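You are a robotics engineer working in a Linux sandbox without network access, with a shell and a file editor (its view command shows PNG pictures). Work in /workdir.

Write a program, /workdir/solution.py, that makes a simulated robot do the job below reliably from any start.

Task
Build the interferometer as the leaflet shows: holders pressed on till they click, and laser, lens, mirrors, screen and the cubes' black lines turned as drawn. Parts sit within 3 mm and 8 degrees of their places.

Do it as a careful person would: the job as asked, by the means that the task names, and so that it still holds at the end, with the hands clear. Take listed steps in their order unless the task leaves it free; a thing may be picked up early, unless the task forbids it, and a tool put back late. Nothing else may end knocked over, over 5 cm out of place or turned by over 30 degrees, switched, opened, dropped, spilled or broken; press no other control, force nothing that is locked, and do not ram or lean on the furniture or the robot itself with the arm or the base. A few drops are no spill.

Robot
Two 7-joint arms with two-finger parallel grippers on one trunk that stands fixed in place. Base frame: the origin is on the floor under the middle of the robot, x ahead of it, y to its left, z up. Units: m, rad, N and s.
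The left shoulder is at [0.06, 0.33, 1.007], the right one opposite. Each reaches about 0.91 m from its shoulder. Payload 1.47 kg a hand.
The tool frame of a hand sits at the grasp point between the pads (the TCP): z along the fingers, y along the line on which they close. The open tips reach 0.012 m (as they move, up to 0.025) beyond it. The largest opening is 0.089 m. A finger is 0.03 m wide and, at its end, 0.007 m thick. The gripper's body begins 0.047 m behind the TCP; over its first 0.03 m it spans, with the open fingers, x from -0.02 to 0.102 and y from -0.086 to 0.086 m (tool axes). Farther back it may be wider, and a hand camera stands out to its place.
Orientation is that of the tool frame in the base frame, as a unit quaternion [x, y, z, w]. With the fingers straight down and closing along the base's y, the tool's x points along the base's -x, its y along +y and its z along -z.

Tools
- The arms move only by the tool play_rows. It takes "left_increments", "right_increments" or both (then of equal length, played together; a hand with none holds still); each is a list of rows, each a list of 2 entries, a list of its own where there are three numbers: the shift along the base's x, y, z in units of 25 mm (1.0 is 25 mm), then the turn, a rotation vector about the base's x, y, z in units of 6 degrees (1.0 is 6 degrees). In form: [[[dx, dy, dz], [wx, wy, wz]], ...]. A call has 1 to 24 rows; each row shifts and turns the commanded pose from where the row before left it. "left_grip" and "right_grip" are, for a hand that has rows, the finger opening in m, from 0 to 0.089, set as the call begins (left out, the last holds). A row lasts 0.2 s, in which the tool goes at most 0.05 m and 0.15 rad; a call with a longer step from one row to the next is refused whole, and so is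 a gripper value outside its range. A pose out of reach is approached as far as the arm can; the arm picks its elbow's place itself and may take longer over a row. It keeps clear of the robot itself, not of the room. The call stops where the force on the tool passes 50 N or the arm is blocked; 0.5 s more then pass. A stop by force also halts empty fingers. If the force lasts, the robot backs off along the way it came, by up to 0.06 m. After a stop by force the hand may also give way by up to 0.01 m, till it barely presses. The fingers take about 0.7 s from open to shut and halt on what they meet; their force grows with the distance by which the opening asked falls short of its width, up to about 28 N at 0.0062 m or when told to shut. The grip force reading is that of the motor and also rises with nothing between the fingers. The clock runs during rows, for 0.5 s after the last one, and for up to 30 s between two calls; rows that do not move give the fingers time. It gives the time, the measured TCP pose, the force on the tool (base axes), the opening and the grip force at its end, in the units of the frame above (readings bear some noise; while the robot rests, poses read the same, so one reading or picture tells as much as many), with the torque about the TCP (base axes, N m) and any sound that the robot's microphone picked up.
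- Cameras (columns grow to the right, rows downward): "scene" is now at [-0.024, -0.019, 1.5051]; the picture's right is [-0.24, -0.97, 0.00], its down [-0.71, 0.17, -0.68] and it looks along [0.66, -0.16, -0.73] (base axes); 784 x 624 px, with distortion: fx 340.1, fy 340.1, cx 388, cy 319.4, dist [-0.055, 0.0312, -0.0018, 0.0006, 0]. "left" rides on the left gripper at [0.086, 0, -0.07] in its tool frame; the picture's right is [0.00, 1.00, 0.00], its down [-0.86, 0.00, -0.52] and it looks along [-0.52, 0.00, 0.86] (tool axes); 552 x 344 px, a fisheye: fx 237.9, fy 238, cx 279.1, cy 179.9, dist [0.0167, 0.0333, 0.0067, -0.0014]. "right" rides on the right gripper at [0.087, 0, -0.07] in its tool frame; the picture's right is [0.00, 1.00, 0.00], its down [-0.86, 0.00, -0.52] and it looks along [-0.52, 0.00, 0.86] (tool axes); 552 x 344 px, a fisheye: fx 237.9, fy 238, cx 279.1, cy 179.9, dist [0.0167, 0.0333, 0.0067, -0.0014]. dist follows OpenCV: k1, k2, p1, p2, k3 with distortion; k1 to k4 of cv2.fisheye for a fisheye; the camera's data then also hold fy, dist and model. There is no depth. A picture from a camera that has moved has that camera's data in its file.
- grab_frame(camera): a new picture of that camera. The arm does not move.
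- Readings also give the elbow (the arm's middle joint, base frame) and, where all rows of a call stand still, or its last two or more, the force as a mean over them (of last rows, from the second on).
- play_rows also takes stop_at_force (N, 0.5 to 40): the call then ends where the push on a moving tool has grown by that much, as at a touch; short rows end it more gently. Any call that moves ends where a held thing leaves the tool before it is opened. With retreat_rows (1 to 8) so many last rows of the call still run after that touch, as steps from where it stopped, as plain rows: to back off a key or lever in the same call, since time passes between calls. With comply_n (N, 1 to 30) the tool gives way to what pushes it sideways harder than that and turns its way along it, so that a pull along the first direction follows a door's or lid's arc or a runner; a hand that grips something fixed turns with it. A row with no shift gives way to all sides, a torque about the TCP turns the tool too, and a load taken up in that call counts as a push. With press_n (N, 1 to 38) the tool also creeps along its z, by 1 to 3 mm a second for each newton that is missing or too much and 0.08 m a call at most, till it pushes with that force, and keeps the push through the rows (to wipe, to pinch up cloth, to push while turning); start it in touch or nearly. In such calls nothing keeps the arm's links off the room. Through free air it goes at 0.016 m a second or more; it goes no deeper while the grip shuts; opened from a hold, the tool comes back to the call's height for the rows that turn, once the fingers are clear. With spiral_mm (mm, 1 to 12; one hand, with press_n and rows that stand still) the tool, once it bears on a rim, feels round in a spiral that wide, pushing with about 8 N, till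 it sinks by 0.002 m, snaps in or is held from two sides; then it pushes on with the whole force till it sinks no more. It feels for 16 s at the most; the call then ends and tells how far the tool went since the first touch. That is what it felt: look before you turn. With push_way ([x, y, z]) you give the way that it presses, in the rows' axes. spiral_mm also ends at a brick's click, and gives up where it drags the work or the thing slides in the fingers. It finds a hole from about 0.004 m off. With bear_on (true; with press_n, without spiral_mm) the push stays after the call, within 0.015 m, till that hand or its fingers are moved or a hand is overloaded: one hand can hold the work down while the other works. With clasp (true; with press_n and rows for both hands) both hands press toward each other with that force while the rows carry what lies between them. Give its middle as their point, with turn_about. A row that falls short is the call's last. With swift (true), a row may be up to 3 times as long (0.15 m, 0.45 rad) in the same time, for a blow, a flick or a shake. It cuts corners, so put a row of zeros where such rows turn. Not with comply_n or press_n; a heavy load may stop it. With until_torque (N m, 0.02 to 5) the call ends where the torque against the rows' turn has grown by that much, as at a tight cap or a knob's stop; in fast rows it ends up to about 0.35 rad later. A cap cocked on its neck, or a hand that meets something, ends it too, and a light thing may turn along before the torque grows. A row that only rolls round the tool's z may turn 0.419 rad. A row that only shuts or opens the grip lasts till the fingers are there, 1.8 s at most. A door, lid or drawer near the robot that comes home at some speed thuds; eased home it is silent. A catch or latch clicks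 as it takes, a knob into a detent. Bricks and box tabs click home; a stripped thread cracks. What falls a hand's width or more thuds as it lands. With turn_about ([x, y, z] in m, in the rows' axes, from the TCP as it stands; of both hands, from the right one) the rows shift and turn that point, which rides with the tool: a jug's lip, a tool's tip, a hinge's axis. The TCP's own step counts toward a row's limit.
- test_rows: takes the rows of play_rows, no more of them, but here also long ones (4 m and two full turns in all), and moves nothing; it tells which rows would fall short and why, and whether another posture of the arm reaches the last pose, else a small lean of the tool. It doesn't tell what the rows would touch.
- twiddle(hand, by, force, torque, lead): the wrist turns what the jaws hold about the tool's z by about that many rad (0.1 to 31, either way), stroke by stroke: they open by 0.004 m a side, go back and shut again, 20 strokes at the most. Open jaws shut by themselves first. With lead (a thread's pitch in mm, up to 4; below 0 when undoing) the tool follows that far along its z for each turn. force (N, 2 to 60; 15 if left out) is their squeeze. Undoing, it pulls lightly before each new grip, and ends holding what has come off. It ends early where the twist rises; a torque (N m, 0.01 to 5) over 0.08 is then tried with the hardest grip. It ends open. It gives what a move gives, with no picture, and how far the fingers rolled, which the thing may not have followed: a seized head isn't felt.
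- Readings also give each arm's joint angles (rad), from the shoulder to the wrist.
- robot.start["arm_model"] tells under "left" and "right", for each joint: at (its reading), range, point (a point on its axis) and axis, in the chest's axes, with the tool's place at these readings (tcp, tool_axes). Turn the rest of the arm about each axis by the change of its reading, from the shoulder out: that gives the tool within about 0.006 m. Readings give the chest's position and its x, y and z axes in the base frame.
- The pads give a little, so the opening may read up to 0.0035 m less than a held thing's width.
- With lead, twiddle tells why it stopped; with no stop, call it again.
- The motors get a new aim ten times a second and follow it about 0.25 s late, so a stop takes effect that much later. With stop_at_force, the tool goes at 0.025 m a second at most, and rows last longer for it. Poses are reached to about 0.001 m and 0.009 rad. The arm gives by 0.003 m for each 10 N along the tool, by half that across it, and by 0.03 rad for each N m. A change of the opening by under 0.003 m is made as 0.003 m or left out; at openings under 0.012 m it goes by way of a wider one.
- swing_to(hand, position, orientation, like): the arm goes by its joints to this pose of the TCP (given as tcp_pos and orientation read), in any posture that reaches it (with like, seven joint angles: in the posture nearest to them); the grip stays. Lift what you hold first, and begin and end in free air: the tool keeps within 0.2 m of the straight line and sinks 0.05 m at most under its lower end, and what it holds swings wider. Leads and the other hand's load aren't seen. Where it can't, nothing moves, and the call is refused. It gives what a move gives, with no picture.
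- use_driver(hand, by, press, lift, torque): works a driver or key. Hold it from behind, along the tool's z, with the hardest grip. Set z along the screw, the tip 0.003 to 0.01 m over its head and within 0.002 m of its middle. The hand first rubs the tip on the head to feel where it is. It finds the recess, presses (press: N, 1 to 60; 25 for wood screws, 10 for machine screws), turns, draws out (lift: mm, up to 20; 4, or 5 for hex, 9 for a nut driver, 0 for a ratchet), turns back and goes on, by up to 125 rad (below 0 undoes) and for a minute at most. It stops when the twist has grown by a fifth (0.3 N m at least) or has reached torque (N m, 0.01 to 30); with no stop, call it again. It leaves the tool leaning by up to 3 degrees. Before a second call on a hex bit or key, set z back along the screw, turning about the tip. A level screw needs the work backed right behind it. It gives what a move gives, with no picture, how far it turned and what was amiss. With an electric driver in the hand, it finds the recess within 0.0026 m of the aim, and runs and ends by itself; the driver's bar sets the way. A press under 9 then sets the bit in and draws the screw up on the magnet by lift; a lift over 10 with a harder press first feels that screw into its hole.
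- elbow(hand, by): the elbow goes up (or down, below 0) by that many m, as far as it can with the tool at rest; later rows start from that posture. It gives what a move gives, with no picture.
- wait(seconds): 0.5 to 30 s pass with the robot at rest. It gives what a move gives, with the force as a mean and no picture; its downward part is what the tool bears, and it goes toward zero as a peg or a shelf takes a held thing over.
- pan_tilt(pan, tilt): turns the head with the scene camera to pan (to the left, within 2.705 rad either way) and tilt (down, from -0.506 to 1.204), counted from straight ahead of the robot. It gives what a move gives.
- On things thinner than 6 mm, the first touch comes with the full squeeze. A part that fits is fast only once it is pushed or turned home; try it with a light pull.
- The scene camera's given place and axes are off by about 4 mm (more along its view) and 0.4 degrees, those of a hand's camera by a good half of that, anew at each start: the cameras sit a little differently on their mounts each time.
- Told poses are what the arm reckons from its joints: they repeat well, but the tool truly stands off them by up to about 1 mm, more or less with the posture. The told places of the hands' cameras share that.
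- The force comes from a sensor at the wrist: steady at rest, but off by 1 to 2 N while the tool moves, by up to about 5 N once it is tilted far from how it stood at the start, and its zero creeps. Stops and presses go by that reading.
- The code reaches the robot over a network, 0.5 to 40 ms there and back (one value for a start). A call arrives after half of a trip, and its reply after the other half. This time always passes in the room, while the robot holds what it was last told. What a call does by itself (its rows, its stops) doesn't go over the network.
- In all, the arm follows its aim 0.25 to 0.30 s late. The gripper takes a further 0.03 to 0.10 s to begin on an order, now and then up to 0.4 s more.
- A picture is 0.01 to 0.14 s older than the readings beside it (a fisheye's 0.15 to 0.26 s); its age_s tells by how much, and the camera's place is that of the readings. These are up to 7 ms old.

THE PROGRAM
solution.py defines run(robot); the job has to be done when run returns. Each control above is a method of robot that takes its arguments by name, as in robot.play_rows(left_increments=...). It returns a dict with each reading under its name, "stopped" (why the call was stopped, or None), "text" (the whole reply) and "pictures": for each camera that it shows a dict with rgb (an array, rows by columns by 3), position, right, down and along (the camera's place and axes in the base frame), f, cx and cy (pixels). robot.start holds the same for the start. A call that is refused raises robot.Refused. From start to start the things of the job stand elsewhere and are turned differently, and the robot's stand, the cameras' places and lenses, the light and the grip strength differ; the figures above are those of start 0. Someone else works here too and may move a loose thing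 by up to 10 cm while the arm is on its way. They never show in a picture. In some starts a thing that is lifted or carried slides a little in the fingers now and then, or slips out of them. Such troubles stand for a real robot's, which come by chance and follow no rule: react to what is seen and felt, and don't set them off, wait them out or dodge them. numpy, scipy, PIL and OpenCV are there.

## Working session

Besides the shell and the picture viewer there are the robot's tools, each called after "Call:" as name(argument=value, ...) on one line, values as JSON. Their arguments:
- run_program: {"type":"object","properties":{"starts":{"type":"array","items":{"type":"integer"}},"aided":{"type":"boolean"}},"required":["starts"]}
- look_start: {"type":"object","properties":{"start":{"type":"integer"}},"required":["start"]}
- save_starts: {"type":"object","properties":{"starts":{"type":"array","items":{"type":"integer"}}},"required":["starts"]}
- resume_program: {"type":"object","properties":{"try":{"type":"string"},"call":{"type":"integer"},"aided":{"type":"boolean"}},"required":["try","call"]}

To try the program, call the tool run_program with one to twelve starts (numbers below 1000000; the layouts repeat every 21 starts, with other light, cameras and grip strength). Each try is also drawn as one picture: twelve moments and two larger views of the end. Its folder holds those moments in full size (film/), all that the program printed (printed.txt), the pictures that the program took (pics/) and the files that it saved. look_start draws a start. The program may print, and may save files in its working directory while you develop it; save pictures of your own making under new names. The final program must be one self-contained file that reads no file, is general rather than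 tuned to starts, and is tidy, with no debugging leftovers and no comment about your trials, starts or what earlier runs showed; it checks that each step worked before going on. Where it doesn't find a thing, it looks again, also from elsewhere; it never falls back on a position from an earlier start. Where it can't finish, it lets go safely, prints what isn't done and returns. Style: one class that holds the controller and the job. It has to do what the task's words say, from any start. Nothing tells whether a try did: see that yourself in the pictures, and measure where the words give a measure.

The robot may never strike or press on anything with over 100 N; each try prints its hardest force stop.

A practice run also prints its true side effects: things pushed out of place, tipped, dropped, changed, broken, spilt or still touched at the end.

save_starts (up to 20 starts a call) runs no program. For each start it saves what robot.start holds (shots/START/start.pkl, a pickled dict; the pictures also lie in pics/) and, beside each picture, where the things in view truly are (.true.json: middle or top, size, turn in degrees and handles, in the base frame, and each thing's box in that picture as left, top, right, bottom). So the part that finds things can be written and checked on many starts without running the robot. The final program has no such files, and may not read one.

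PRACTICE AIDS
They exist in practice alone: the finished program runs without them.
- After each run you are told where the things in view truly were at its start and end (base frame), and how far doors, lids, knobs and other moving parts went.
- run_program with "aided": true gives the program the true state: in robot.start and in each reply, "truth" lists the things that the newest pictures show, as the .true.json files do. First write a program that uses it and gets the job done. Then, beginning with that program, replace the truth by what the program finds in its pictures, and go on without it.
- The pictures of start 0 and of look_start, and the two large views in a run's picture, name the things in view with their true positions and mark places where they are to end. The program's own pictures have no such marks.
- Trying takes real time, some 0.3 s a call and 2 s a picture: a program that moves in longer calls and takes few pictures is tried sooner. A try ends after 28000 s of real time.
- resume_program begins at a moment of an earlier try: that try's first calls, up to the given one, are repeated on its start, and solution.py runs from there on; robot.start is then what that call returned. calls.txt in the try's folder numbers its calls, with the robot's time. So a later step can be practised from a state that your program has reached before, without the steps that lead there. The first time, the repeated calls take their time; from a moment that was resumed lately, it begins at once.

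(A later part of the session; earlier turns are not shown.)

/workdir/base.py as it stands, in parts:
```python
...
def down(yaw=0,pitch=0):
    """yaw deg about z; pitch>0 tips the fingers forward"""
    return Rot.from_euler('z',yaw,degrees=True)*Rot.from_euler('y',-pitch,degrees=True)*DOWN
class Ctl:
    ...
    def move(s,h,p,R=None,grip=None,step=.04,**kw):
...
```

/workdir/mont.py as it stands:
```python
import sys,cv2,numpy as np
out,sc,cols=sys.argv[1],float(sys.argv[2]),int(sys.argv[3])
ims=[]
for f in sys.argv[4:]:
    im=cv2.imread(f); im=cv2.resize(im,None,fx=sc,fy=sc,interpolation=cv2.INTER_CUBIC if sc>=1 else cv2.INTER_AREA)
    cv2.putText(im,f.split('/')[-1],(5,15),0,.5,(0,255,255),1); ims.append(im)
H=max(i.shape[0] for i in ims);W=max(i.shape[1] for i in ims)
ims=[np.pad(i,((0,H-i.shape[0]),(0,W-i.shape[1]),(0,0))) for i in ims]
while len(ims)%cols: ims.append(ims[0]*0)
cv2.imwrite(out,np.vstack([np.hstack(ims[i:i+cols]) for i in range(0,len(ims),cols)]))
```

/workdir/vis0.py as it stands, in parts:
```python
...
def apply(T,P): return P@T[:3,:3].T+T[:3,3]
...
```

View /workdir/v/a.png

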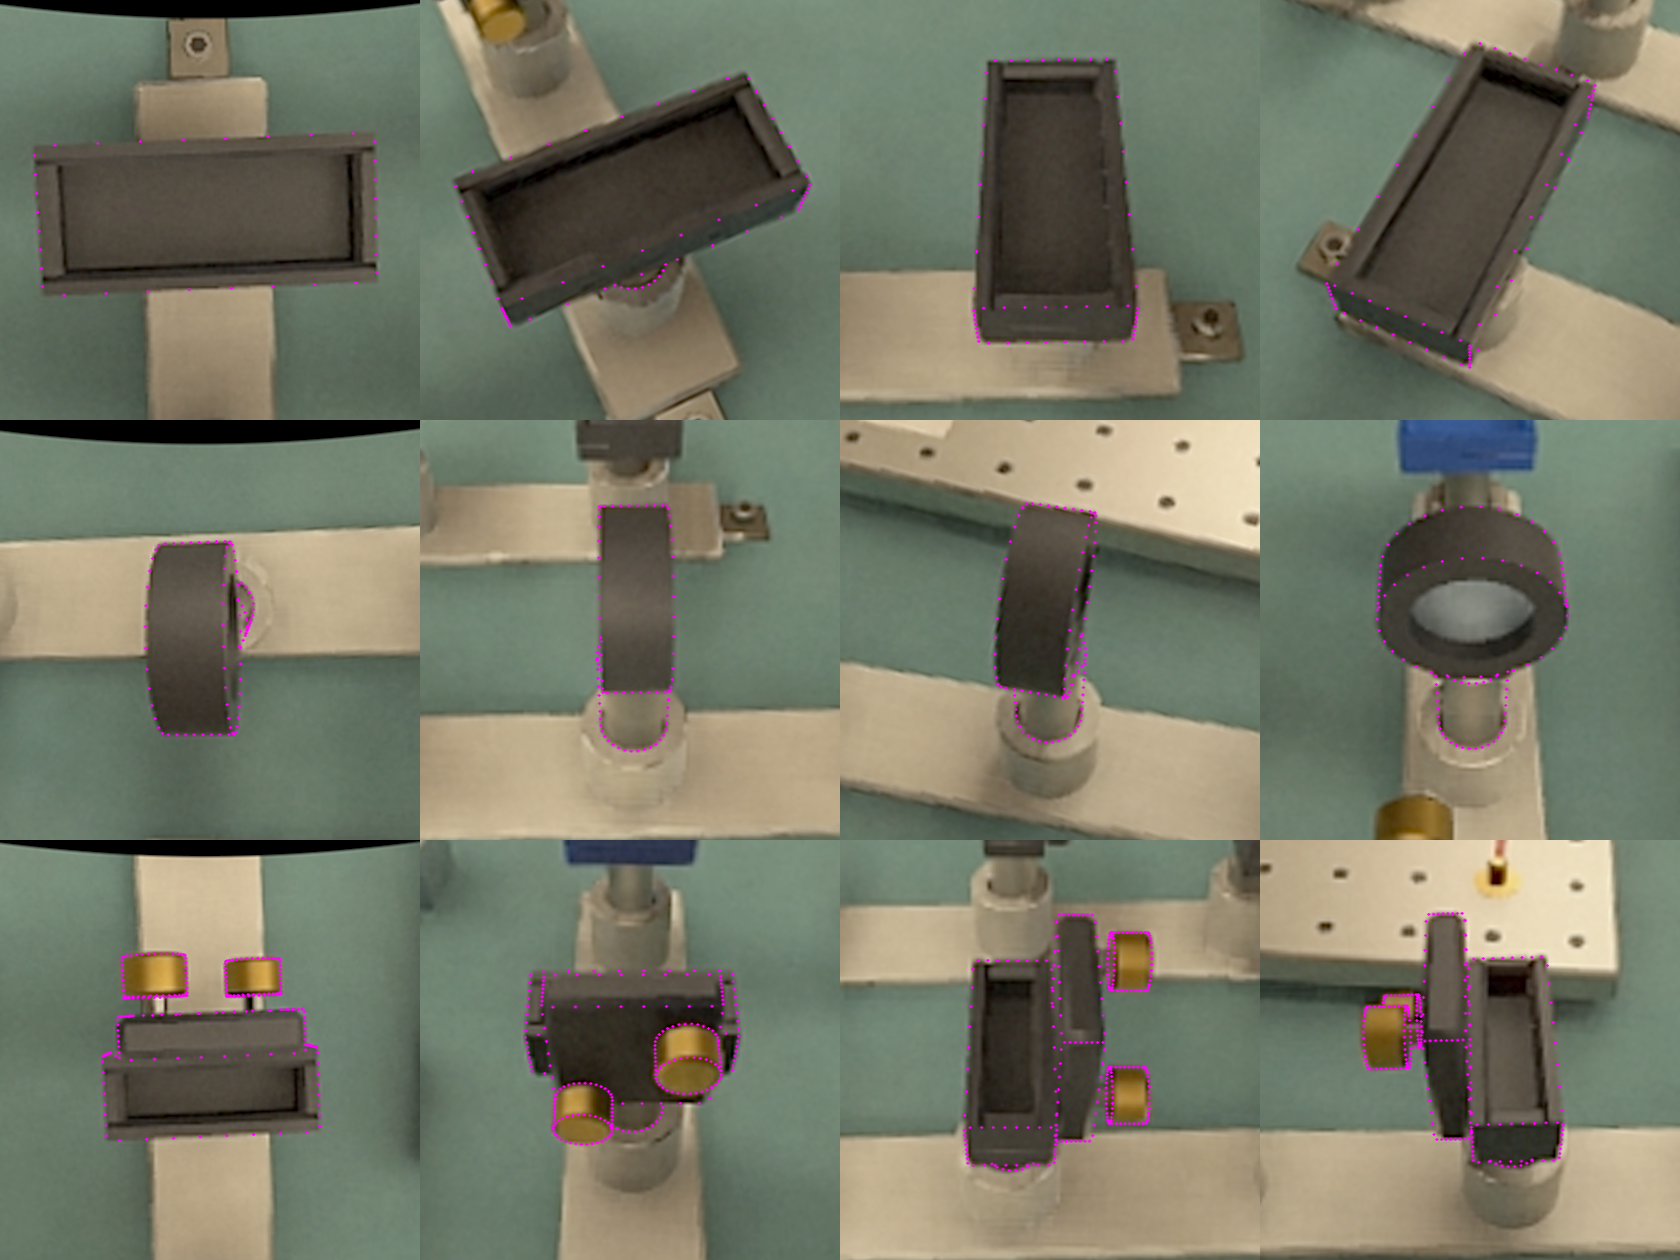

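```bash
cd /workdir; cat base.py > solution.py; cat >> solution.py <<'E'
class M:
    def __init__(s,r):
        s.r=r
    def sync(s): s.p=np.array(s.last['right_tcp_pos']); s.R=Rot.from_quat(s.last['right_orientation'])
    def log(s,tag):
        L=s.last; extra=[l for l in L['text'].split('\n') if not l.startswith(('left','right_','chest','head','time'))]
        print(tag,L['time_s'],'pos',L['right_tcp_pos'],'err',np.round((L['right_tcp_pos']-s.p)*1e3,1),np.degrees((Rot.from_quat(L['right_orientation'])*s.R.inv()).as_rotvec()).round(2),'F',L['right_force'],'M',L['right_torque'],'w',L['right_width'],L['right_grip_force'],extra)
    def go(s,tag,p=None,R=None,grip=None,step=.04,still=2,**kw):
        p=s.p if p is None else np.array(p); R=s.R if R is None else R
        d=p-s.p; w=(R*s.R.inv()).as_rotvec(); n=int(max(np.ceil(np.linalg.norm(d)/step),np.ceil(np.linalg.norm(w)/.14)))
        rows=([[list(d/n/.025),list(w/n/np.radians(6))]]*n if n else [])+[[[0,0,0],[0,0,0]]]*still
        if grip is not None: kw['right_grip']=grip
        s.last=s.r.play_rows(right_increments=rows,**kw); s.p,s.R=p,R; s.log(tag)
        if s.last['stopped'] or 'press_n' in kw: s.sync()
    def pic(s): s.r.grab_frame(camera='right')
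def run(robot):
    c=Ctl(robot); c.move('left',[.3,.45,1.1],down())
    m=M(robot); m.last=robot.swing_to(hand='right',position=[.55,-.35,1.05],orientation=list(down(180).as_quat()),like=[0,0,0,1.6,0,1.3,0]); m.sync(); m.log('swing')
    m.go('high',[.62,-.3,1.05],down(180)); m.pic()
    for i in range(3): m.go('still')
    by=-102.727; B=lambda u,v,z:np.array([.66995,-.31001,0])+Rot.from_euler('z',by,degrees=True).apply([u,v,z])
    yb=by+270
    h=np.array([.5157,-.4906,0]); Z=lambda z:np.array([0,0,z])
    m.go('pre',h+Z(.83),down(yb),grip=.045); m.pic()
    m.go('down',h+Z(.78),step=.01,stop_at_force=8); m.pic()
    m.go('close',grip=0,still=1); m.go('still'); m.pic()
    m.go('lift',h+Z(.85)); 
    m.go('hover',B(.0375,-.075,.83)); m.pic()
    m.go('low',B(.0375,-.075,.813)); m.pic()
    m.go('touch',B(.0375,-.075,.79),step=.002,stop_at_force=3); m.pic()
    for f in (8,15,25,36): m.go('press%d'%f,still=6,press_n=f)
    m.pic()
    m.go('still'); m.go('open',grip=.045,still=1); m.go('up',B(.0375,-.075,.86)); m.pic()
    t=np.array([.56285,-.07414,0]); yr=-97.5+270
    m.go('pre',t+Z(.865),down(yr),grip=.05); m.pic()
    m.go('down',t+Z(.812),step=.01,stop_at_force=8); m.pic()
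    m.go('close',grip=0,still=1); m.go('still')
    m.go('lift',t+Z(.85),step=.01); m.go('lift',t+Z(.90)); m.pic()
    m.go('hover',B(.0375,-.075,.89),down(yb)); m.pic()
    m.go('touch',B(.0375,-.075,.87)); m.pic()
    m.go('touch',B(.0375,-.075,.825),step=.003,stop_at_force=4); m.pic()
    for f in (8,15): m.go('press%d'%f,still=6,press_n=f)
    m.go('open',grip=.05,still=1); m.go('up',B(.0375,-.075,.89)); m.pic()
    q=np.array([.5169,-.2778,0]); yc=-106.3+270
    m.go('pre',q+Z(.89),down(yc),grip=.045); m.go('pre',q+Z(.825)); m.pic()
    m.go('down',q+Z(.775),step=.01,stop_at_force=8)
    m.go('close',grip=0,still=1); m.go('lift',q+Z(.89)); m.pic()
    m.go('hover',B(.0375,-.075,.89),down(yb)); m.pic()
    m.go('touch',B(.0375,-.075,.835),step=.003,stop_at_force=4); m.pic()
    for f in (8,): m.go('press%d'%f,still=6,press_n=f)
    m.go('open',grip=.045,still=1); m.go('up',B(.0375,-.075,.91)); m.pic()
E
```

```text
(no output)
```

Call:
run_program(starts=[5])

```text
start 5: the program ran to its end; ended at 76 s after 65 calls; force stops 0; side effects: none; picture: runs/006_start5/film.png
truly, at the start (base frame, m): breadboard middle [0.671, -0.311, 0.752], turned -103.0 degrees; laser cradle middle [0.717, -0.004, 0.773], turned -98.0 degrees; lens post middle [0.705, -0.093, 0.785], turned -98.0 degrees; cube table middle [0.563, -0.075, 0.773], turned -98.0 degrees; kinematic mount middle [0.644, -0.085, 0.783], turned -98.0 degrees; kinematic mount middle [0.656, 0.004, 0.783], turned -98.0 degrees; cube table middle [0.777, -0.103, 0.773], turned -98.0 degrees; screen clip middle [0.575, 0.015, 0.775], turned -98.0 degrees; laser module middle [0.485, -0.361, 0.752], turned -99.0 degrees; beam splitter cube middle [0.516, -0.145, 0.752],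 turned -106.0 degrees; mirror slide middle [0.503, -0.639, 0.763], turned -98.0 degrees; beam splitter cube middle [0.517, -0.278, 0.752], turned -107.0 degrees; mirror slide middle [0.568, -0.647, 0.763], turned -98.0 degrees; viewing screen middle [0.632, -0.656, 0.77], turned -98.0 degrees; click-on post holder middle [0.515, -0.491, 0.761], turned -116.0 degrees; click-on post holder middle [0.568, -0.509, 0.761], turned -93.0 degrees
truly, at the end (base frame, m): breadboard middle [0.671, -0.311, 0.752], turned -103.0 degrees; laser cradle middle [0.717, -0.004, 0.773], turned -98.0 degrees; lens post middle [0.705, -0.093, 0.785], turned -98.0 degrees; cube table middle [0.588, -0.331, 0.797], turned -103.0 degrees; kinematic mount middle [0.644, -0.085, 0.783], turned -98.0 degrees; kinematic mount middle [0.656, 0.004, 0.783], turned -98.0 degrees; cube table middle [0.777, -0.103, 0.773], turned -98.0 degrees; screen clip middle [0.575, 0.015, 0.775], turned -98.0 degrees; laser module middle [0.485, -0.361, 0.752], turned -99.0 degrees; beam splitter cube middle [0.516, -0.145, 0.752], turned -106.0 degrees; mirror slide middle [0.503, -0.639, 0.763], turned -98.0 degrees; beam splitter cube middle [0.589, -0.331, 0.832], turned -103.0 degrees; mirror slide middle [0.568, -0.647, 0.763], turned -98.0 degrees; viewing screen middle [0.632, -0.656, 0.77], turned -98.0 degrees; click-on post holder middle [0.588, -0.33, 0.778], turned -121.0 degrees; click-on post holder middle [0.568, -0.509, 0.761], turned -93.0 degrees
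2, 0.0, 0.0] w 0.0495 0.0 ["right joints allow a turn about the tool's z of: [2.967, -3.84]"]
up 58.5 pos [0.5889, -0.3309, 0.8905] err [ 0.4 -0.8  0.5] [-0.16 -0.44  0.11] F [-0.2, 0.0, -0.1] M [-0.01, -0.01, 0.0] w 0.0495 0.0 ["right joints allow a turn about the tool's z of: [2.967, -3.84]"]
pre 60.0 pos [0.5169, -0.2786, 0.8902] err [ 0.  -0.8  0.2] [-0.18 -0.44  0.09] F [0.0, -0.1, 0.0] M [0.01, 0.01, 0.01] w 0.0445 0.1 ["right joints allow a turn about the tool's z of: [2.618, -3.491]"]
pre 61.4 pos [0.5166, -0.2784, 0.8252] err [-0.3 -0.6  0.2] [-0.15 -0.21 -0.25] F [-0.3, 0.0, -0.1] M [0.0, -0.03, 0.0] w 0.0445 0.1 ["right joints allow a turn about the tool's z of: [2.618, -4.189]"]
down 64.3 pos [0.5167, -0.2782, 0.7753] err [-0.2 -0.4  0.3] [-0.15 -0.21 -0.25] F [-0.4, 0.2, 0.1] M [-0.04, -0.04, 0.01] w 0.0445 0.0 ["right joints allow a turn about the tool's z of: [3.316, -4.189]"]
close 65.5 pos [0.5168, -0.2783, 0.7754] err [-0.1 -0.5  0.4] [-0.15 -0.21 -0.25] F [-0.2, 0.3, 0.1] M [-0.06, -0.01, 0.01] w 0.0248 28.0 ["right joints allow a turn about the tool's z of: [3.316, -4.189]"]
lift 67.0 pos [0.5173, -0.2782, 0.8904] err [ 0.4 -0.4  0.4] [-0.15 -0.21 -0.25] F [-0.4, 0.2, -0.3] M [-0.04, -0.05, -0.01] w 0.0248 27.6 ["right joints allow a turn about the tool's z of: [2.618, -3.491]"]
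hover 68.5 pos [0.5888, -0.3305, 0.8903] err [ 0.3 -0.4  0.3] [-0.24 -0.09 -0.13] F [-0.3, 0.1, -0.4] M [-0.02, -0.04, 0.0] w 0.0248 27.8 ["right joints allow a turn about the tool's z of: [2.967, -3.84]"]
touch 71.8 pos [0.5886, -0.3301, 0.8564] err [ 0.1 -0.  21.4] [-0.24 -0.09 -0.13] F [-0.3, 0.3, 0.4] M [-0.04, -0.03, 0.0] w 0.0248 28.2 ["right joints allow a turn about the tool's z of: [2.967, -3.84]", "stopped in row 14 (right hand): the force on the tool changed by as much as was asked; the commanded pose now lies on the row's line, as far along as the tool got"]
press8 73.6 pos [0.5891, -0.3302, 0.8563] err [ 0.5 -0.1 -0.1] [0.24 0.09 0.11] F [-3.2, 0.9, 8.1] M [0.07, 0.16, 0.0] w 0.0248 28.2 ["right joints allow a turn about the tool's z of: [2.967, -3.84]"]
open 74.9 pos [0.589, -0.33, 0.8563] err [-0.1  0.2  0. ] [-0.24 -0.09 -0.11] F [-0.2, 0.1, -0.1] M [-0.01, -0.01, 0.01] w 0.0447 0.0 ["right joints allow a turn about the tool's z of: [2.967, -3.84]"]
up 76.2 pos [0.588, -0.3307, 0.9052] err [-0.5 -0.6 -4.8] [-0.24 -0.09 -0.11] F [-0.4, 0.3, 0.1] M [-0.05, -0.05, 0.0] w 0.0447 0.1 ["right joints allow a turn about the tool's z of: [2.967, -3.84]"]
```

```bash
cd /workdir; head -32 runs/006_start5/printed.txt
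```

```text
left -> [0.3  0.45 1.1 ] err mm [ 0.5 -0.7  1.4] deg [0. 0. 0.] F [0.1, -0.1, 0.3] w 0.0887 None q [0.803, -1.058, -0.623, 2.199, -0.559, 1.859, -2.854] pics []
swing 7.9 pos [0.5501, -0.3495, 1.05] err [0. 0. 0.] [0. 0. 0.] F [0.1, -0.1, -0.2] M [0.03, 0.01, 0.0] w 0.0887 0.0 []
high 9.4 pos [0.6205, -0.3001, 1.0495] err [ 0.5 -0.1 -0.5] [-0.34 -0.23 -0.11] F [0.0, 0.0, -0.2] M [-0.02, 0.0, 0.0] w 0.0887 0.0 ["right joints allow a turn about the tool's z of: [2.967, -3.316]"]
still 10.4 pos [0.6203, -0.3003, 1.0496] err [ 0.3 -0.3 -0.4] [-0.34 -0.23 -0.11] F [-0.2, 0.1, -0.2] M [-0.02, -0.02, 0.0] w 0.0887 0.0 ["right joints allow a turn about the tool's z of: [2.967, -3.316]"]
still 11.3 pos [0.6204, -0.3003, 1.0495] err [ 0.4 -0.3 -0.5] [-0.34 -0.23 -0.11] F [0.0, 0.0, -0.1] M [-0.01, 0.0, 0.0] w 0.0887 0.1 ["right joints allow a turn about the tool's z of: [2.967, -3.316]"]
still 12.2 pos [0.6204, -0.3003, 1.0496] err [ 0.4 -0.3 -0.4] [-0.34 -0.23 -0.11] F [-0.1, 0.1, -0.1] M [-0.03, -0.01, 0.0] w 0.0887 0.0 ["right joints allow a turn about the tool's z of: [2.967, -3.316]"]
pre 14.8 pos [0.516, -0.4907, 0.8301] err [ 0.3 -0.1  0.1] [-0.48 -0.18 -0.13] F [0.1, 0.5, -0.2] M [-0.07, 0.02, -0.01] w 0.0452 0.0 ["right joints allow a turn about the tool's z of: [3.316, -3.665]"]
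down 17.7 pos [0.5156, -0.4901, 0.7802] err [-0.1  0.5  0.2] [-0.48 -0.18 -0.02] F [-0.2, 0.0, 0.0] M [-0.01, -0.02, 0.0] w 0.0452 0.2 ["right joints allow a turn about the tool's z of: [3.84, -3.665]"]
close 19.1 pos [0.516, -0.4902, 0.7804] err [0.3 0.4 0.4] [-0.59 -0.16 -0.02] F [0.0, 0.1, 0.1] M [-0.02, 0.03, 0.0] w 0.0248 28.0 ["right joints allow a turn about the tool's z of: [3.84, -3.665]"]
still 20.0 pos [0.516, -0.4902, 0.7804] err [0.3 0.4 0.4] [-0.48 -0.18 -0.02] F [0.0, 0.2, -0.1] M [-0.03, 0.03, 0.0] w 0.0248 27.5 ["right joints allow a turn about the tool's z of: [3.84, -3.665]"]
lift 21.4 pos [0.5153, -0.4905, 0.8501] err [-0.4  0.1  0.1] [-0.48 -0.18 -0.02] F [0.0, 0.1, -0.7] M [-0.03, 0.01, 0.0] w 0.0248 27.9 ["right joints allow a turn about the tool's z of: [3.142, -3.665]"]
hover 23.3 pos [0.5889, -0.3299, 0.8299] err [ 0.4  0.2 -0.1] [-0.48 -0.18 -0.02] F [0.2, 0.0, -0.7] M [-0.01, 0.04, 0.0] w 0.0248 27.3 ["right joints allow a turn about the tool's z of: [2.967, -3.84]"]
low 24.4 pos [0.5884, -0.3305, 0.8131] err [-0.1 -0.4  0.1] [-0.48 -0.18 -0.02] F [0.1, 0.0, -0.7] M [0.01, 0.02, 0.0] w 0.0248 28.0 ["right joints allow a turn about the tool's z of: [3.491, -3.84]"]
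touch 26.3 pos [0.5893, -0.3304, 0.8042] err [ 0.8 -0.3 14.2] [-0.48 -0.18 -0.02] F [0.9, 0.2, -0.7] M [-0.03, -0.03, 0.0] w 0.0248 27.5 ["right joints allow a turn about the tool's z of: [3.491, -3.84]", "stopped in row 7 (right hand): the force on the tool changed by as much as was asked; the commanded pose now lies on the row's line, as far along as the tool got"]
press8 28.1 pos [0.5897, -0.3303, 0.8039] err [ 0.4  0.1 -0.3] [-0.13 -0.1   0.  ] F [-2.1, -0.5, 7.9] M [-0.02, 0.11, 0.03] w 0.0248 28.0 ["right joints allow a turn about the tool's z of: [3.491, -3.84]"]
press15 29.8 pos [0.5903, -0.3302, 0.8031] err [ 0.6  0.1 -0.8] [ 0.11 -0.01  0.  ] F [-5.5, 0.3, 14.9] M [0.02, 0.23, 0.03] w 0.0245 27.9 ["right joints allow a turn about the tool's z of: [3.491, -3.84]"]
press25 31.5 pos [0.5933, -0.3313, 0.7974] err [ 3.  -1.1 -5.7] [ 0.06 -0.47  0.12] F [-6.6, -1.1, 24.3] M [-0.03, 0.19, 0.08] w 0.0245 28.3 ["right joints allow a turn about the tool's z of: [3.491, -4.014]"]
press36 33.3 pos [0.593, -0.3309, 0.7871] err [ -0.3   0.4 -10.3] [ 0.15  0.33 -0.11] F [-12.6, -1.1, 35.7] M [0.05, 0.49, 0.03] w 0.0245 28.1 ["right joints allow a turn about the tool's z of: [3.491, -4.014]", 'heard: snap']
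still 34.2 pos [0.593, -0.3309, 0.7871] err [0. 0. 0.] [0. 0. 0.] F [-12.6, -1.4, 35.6] M [0.09, 0.49, 0.03] w 0.0245 27.9 ["right joints allow a turn about the tool's z of: [3.491, -4.014]"]
open 36.0 pos [0.593, -0.331, 0.787] err [ 0.  -0.1 -0.1] [0.13 0.1  0.  ] F [0.2, 0.0, -0.1] M [0.0, 0.04, 0.01] w 0.0447 0.0 ["right joints allow a turn about the tool's z of: [3.491, -3.84]"]
up 37.3 pos [0.5845, -0.3296, 0.8384] err [ -4.    0.5 -21.6] [0.13 0.1  0.  ] F [0.0, 0.0, -0.3] M [0.0, 0.02, 0.0] w 0.0447 0.1 ["right joints allow a turn about the tool's z of: [2.967, -3.84]"]
pre 39.7 pos [0.5585, -0.0733, 0.8433] err [ -4.3   0.8 -21.7] [-0.08  0.46  0.16] F [0.1, 0.2, -0.1] M [-0.04, 0.02, 0.0] w 0.05 0.2 ["right joints allow a turn about the tool's z of: [2.967, -4.189]"]
down 42.7 pos [0.5585, -0.0732, 0.7901] err [ -4.3   0.9 -21.9] [-0.08  0.46  0.16] F [-0.3, 0.2, 0.0] M [-0.03, -0.02, 0.01] w 0.05 0.0 ["right joints allow a turn about the tool's z of: [2.967, -4.189]"]
close 43.9 pos [0.5585, -0.0732, 0.7902] err [ -4.3   0.9 -21.8] [0.03 0.46 0.16] F [-0.1, 0.3, 0.1] M [0.0, -0.02, 0.0] w 0.032 28.0 ["right joints allow a turn about the tool's z of: [2.967, -4.189]"]
still 44.8 pos [0.5585, -0.0732, 0.7902] err [ -4.3   0.9 -21.8] [0.03 0.46 0.16] F [0.0, 0.2, 0.1] M [0.02, 0.0, 0.0] w 0.032 27.8 ["right joints allow a turn about the tool's z of: [2.967, -4.189]"]
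lift 46.5 pos [0.5583, -0.0732, 0.8286] err [ -4.5   0.9 -21.4] [-0.08  0.46  0.16] F [0.1, 0.1, -0.7] M [-0.02, 0.02, 0.0] w 0.032 28.0 ["right joints allow a turn about the tool's z of: [2.967, -4.189]"]
lift 47.9 pos [0.5581, -0.0737, 0.8783] err [ -4.7   0.4 -21.7] [-0.08  0.46  0.16] F [0.1, 0.1, -0.6] M [-0.01, 0.03, -0.01] w 0.032 27.9 ["right joints allow a turn about the tool's z of: [2.443, -4.189]"]
hover 50.2 pos [0.5846, -0.3301, 0.8689] err [ -3.9  -0.  -21.1] [ 0.16  0.44 -0.02] F [0.0, 0.0, -0.7] M [0.0, 0.01, 0.01] w 0.032 28.3 ["right joints allow a turn about the tool's z of: [2.967, -3.84]"]
touch 51.4 pos [0.5847, -0.33, 0.849] err [ -3.8   0.1 -21. ] [ 0.16  0.44 -0.02] F [0.0, 0.0, -0.6] M [0.0, 0.0, 0.01] w 0.032 27.7 ["right joints allow a turn about the tool's z of: [2.967, -3.84]"]
touch 52.8 pos [0.5846, -0.3295, 0.8428] err [-3.9  0.6 17.8] [ 0.16  0.44 -0.02] F [-0.3, 0.2, -0.4] M [0.05, 0.02, 0.0] w 0.032 28.0 ["right joints allow a turn about the tool's z of: [2.967, -3.84]", "stopped in row 4 (right hand): the force on the tool changed by as much as was asked; the commanded pose now lies on the row's line, as far along as the tool got"]
press8 54.5 pos [0.5846, -0.329, 0.8424] err [ 0.   0.5 -0.4] [-0.01 -0.11 -0.  ] F [-3.5, 1.2, 6.6] M [0.03, 0.07, 0.01] w 0.032 27.7 ["right joints allow a turn about the tool's z of: [2.967, -3.84]"]
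press15 56.2 pos [0.5845, -0.3292, 0.83] err [ -0.1  -0.2 -12.4] [0.03 0.23 0.  ] F [-1.4, 1.8, -0.4] M [0.04, 0.06, 0.01] w 0.032 27.8 ["right joints allow a turn about the tool's z of: [2.967, -3.84]"]
```

```bash
cd /workdir; sed -n 33,34p runs/006_start5/printed.txt | cut -c1-200; F=($(ls runs/006_start5/pics/*right.png | tail -n +2)); echo ${#F[@]}; python3 mont.py v/a.png 1.1 3 ${F[0]} ${F[1]} ${F[4]} ${F[6]} ${F[7]} ${F[8]} ${F[10]} ${F[12]} ${F[14]} ${F[15]} ${F[16]} ${F[18]}
```

```text
open 57.2 pos [0.5844, -0.3296, 0.8301] err [-0.1 -0.4  0.1] [-0.16 -0.44  0.11] F [-0.1, 0.1, 0.2] M [-0.02, 0.0, 0.0] w 0.0495 0.0 ["right joints allow a turn about the tool's z of: [2.967, -3.84]"]
up 58.5 pos [0.5889, -0.3309, 0.8905] err [ 0.4 -0.8  0.5] [-0.16 -0.44  0.11] F [-0.2, 0.0, -0.1] M [-0.01, -0.01, 0.0] w 0.0495 0.0 ["right joints allow a turn about the tool's z of: [2.967, -3.84]"
21
```

View /workdir/v/a.png

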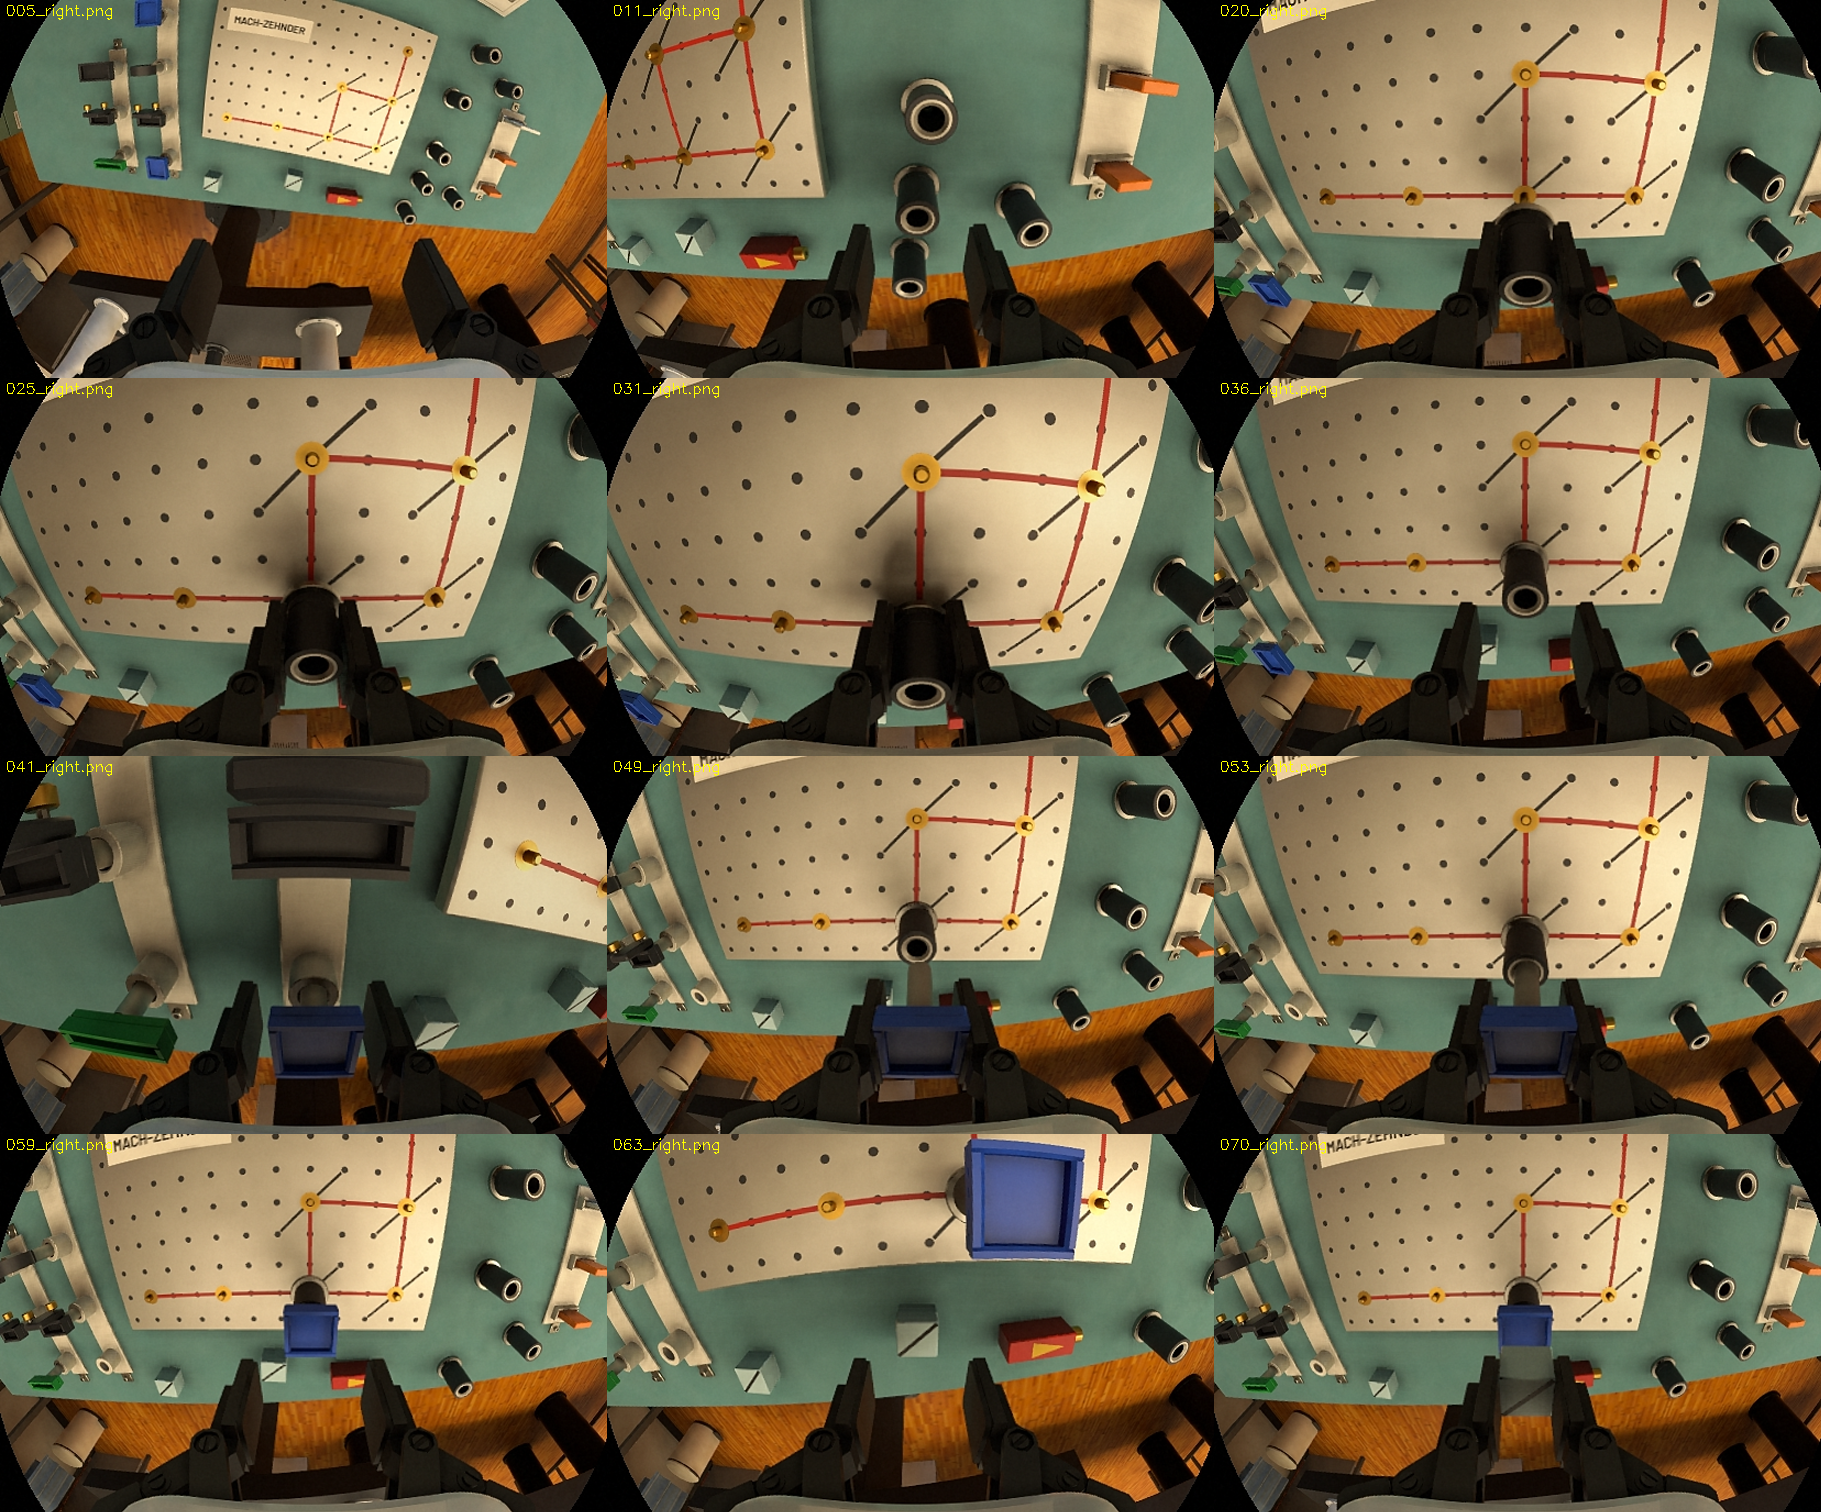

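```bash
cd /workdir; cat base.py > solution.py; cat >> solution.py <<'E'
def run(robot):
    c=Ctl(robot)
    b=[t for t in robot.start['truth'] if t['name']=='breadboard'][0] if isinstance(robot.start['truth'],list) else [t for t in robot.start['truth']['things'] if t['name']=='breadboard'][0]
    B=lambda u,v,z:np.r_[b['centre'][:2],0]+Rot.from_euler('z',b['yaw'],degrees=True).apply([u,v,z])
    c.move('left',[.36,.42,1.1],down())
    c.last=robot.swing_to(hand='right',position=[.66,-.27,1.05],orientation=list(down(180,-20).as_quat()),like=[0,0,0,1.6,0,1.3,0])
    robot.wait(seconds=.5); robot.grab_frame(camera='right'); log=[]
    def shot(p,R):
        rows=c.rows('right',p,R)+[[[0,0,0],[0,0,0]]]*2
        c.last=robot.play_rows(right_increments=rows); robot.grab_frame(camera='right')
        print(np.round((c.last['right_tcp_pos']-p)*1e3,1),c.last['right_joint angles'])
    yb=b['yaw']+270
    shot(B(-.26,-.06,.97),Rot.from_euler('z',25,degrees=True)*down(180,-20)*Rot.from_euler('z',25,degrees=True))
    shot(B(0,-.05,.92),down(yb+100)); shot(B(0,-.05,.92),down(yb)); shot(B(0,-.05,.92),down(yb-100))
    shot(B(.26,-.07,.97),down(yb,-15))
E
```

```text
(no output)
```

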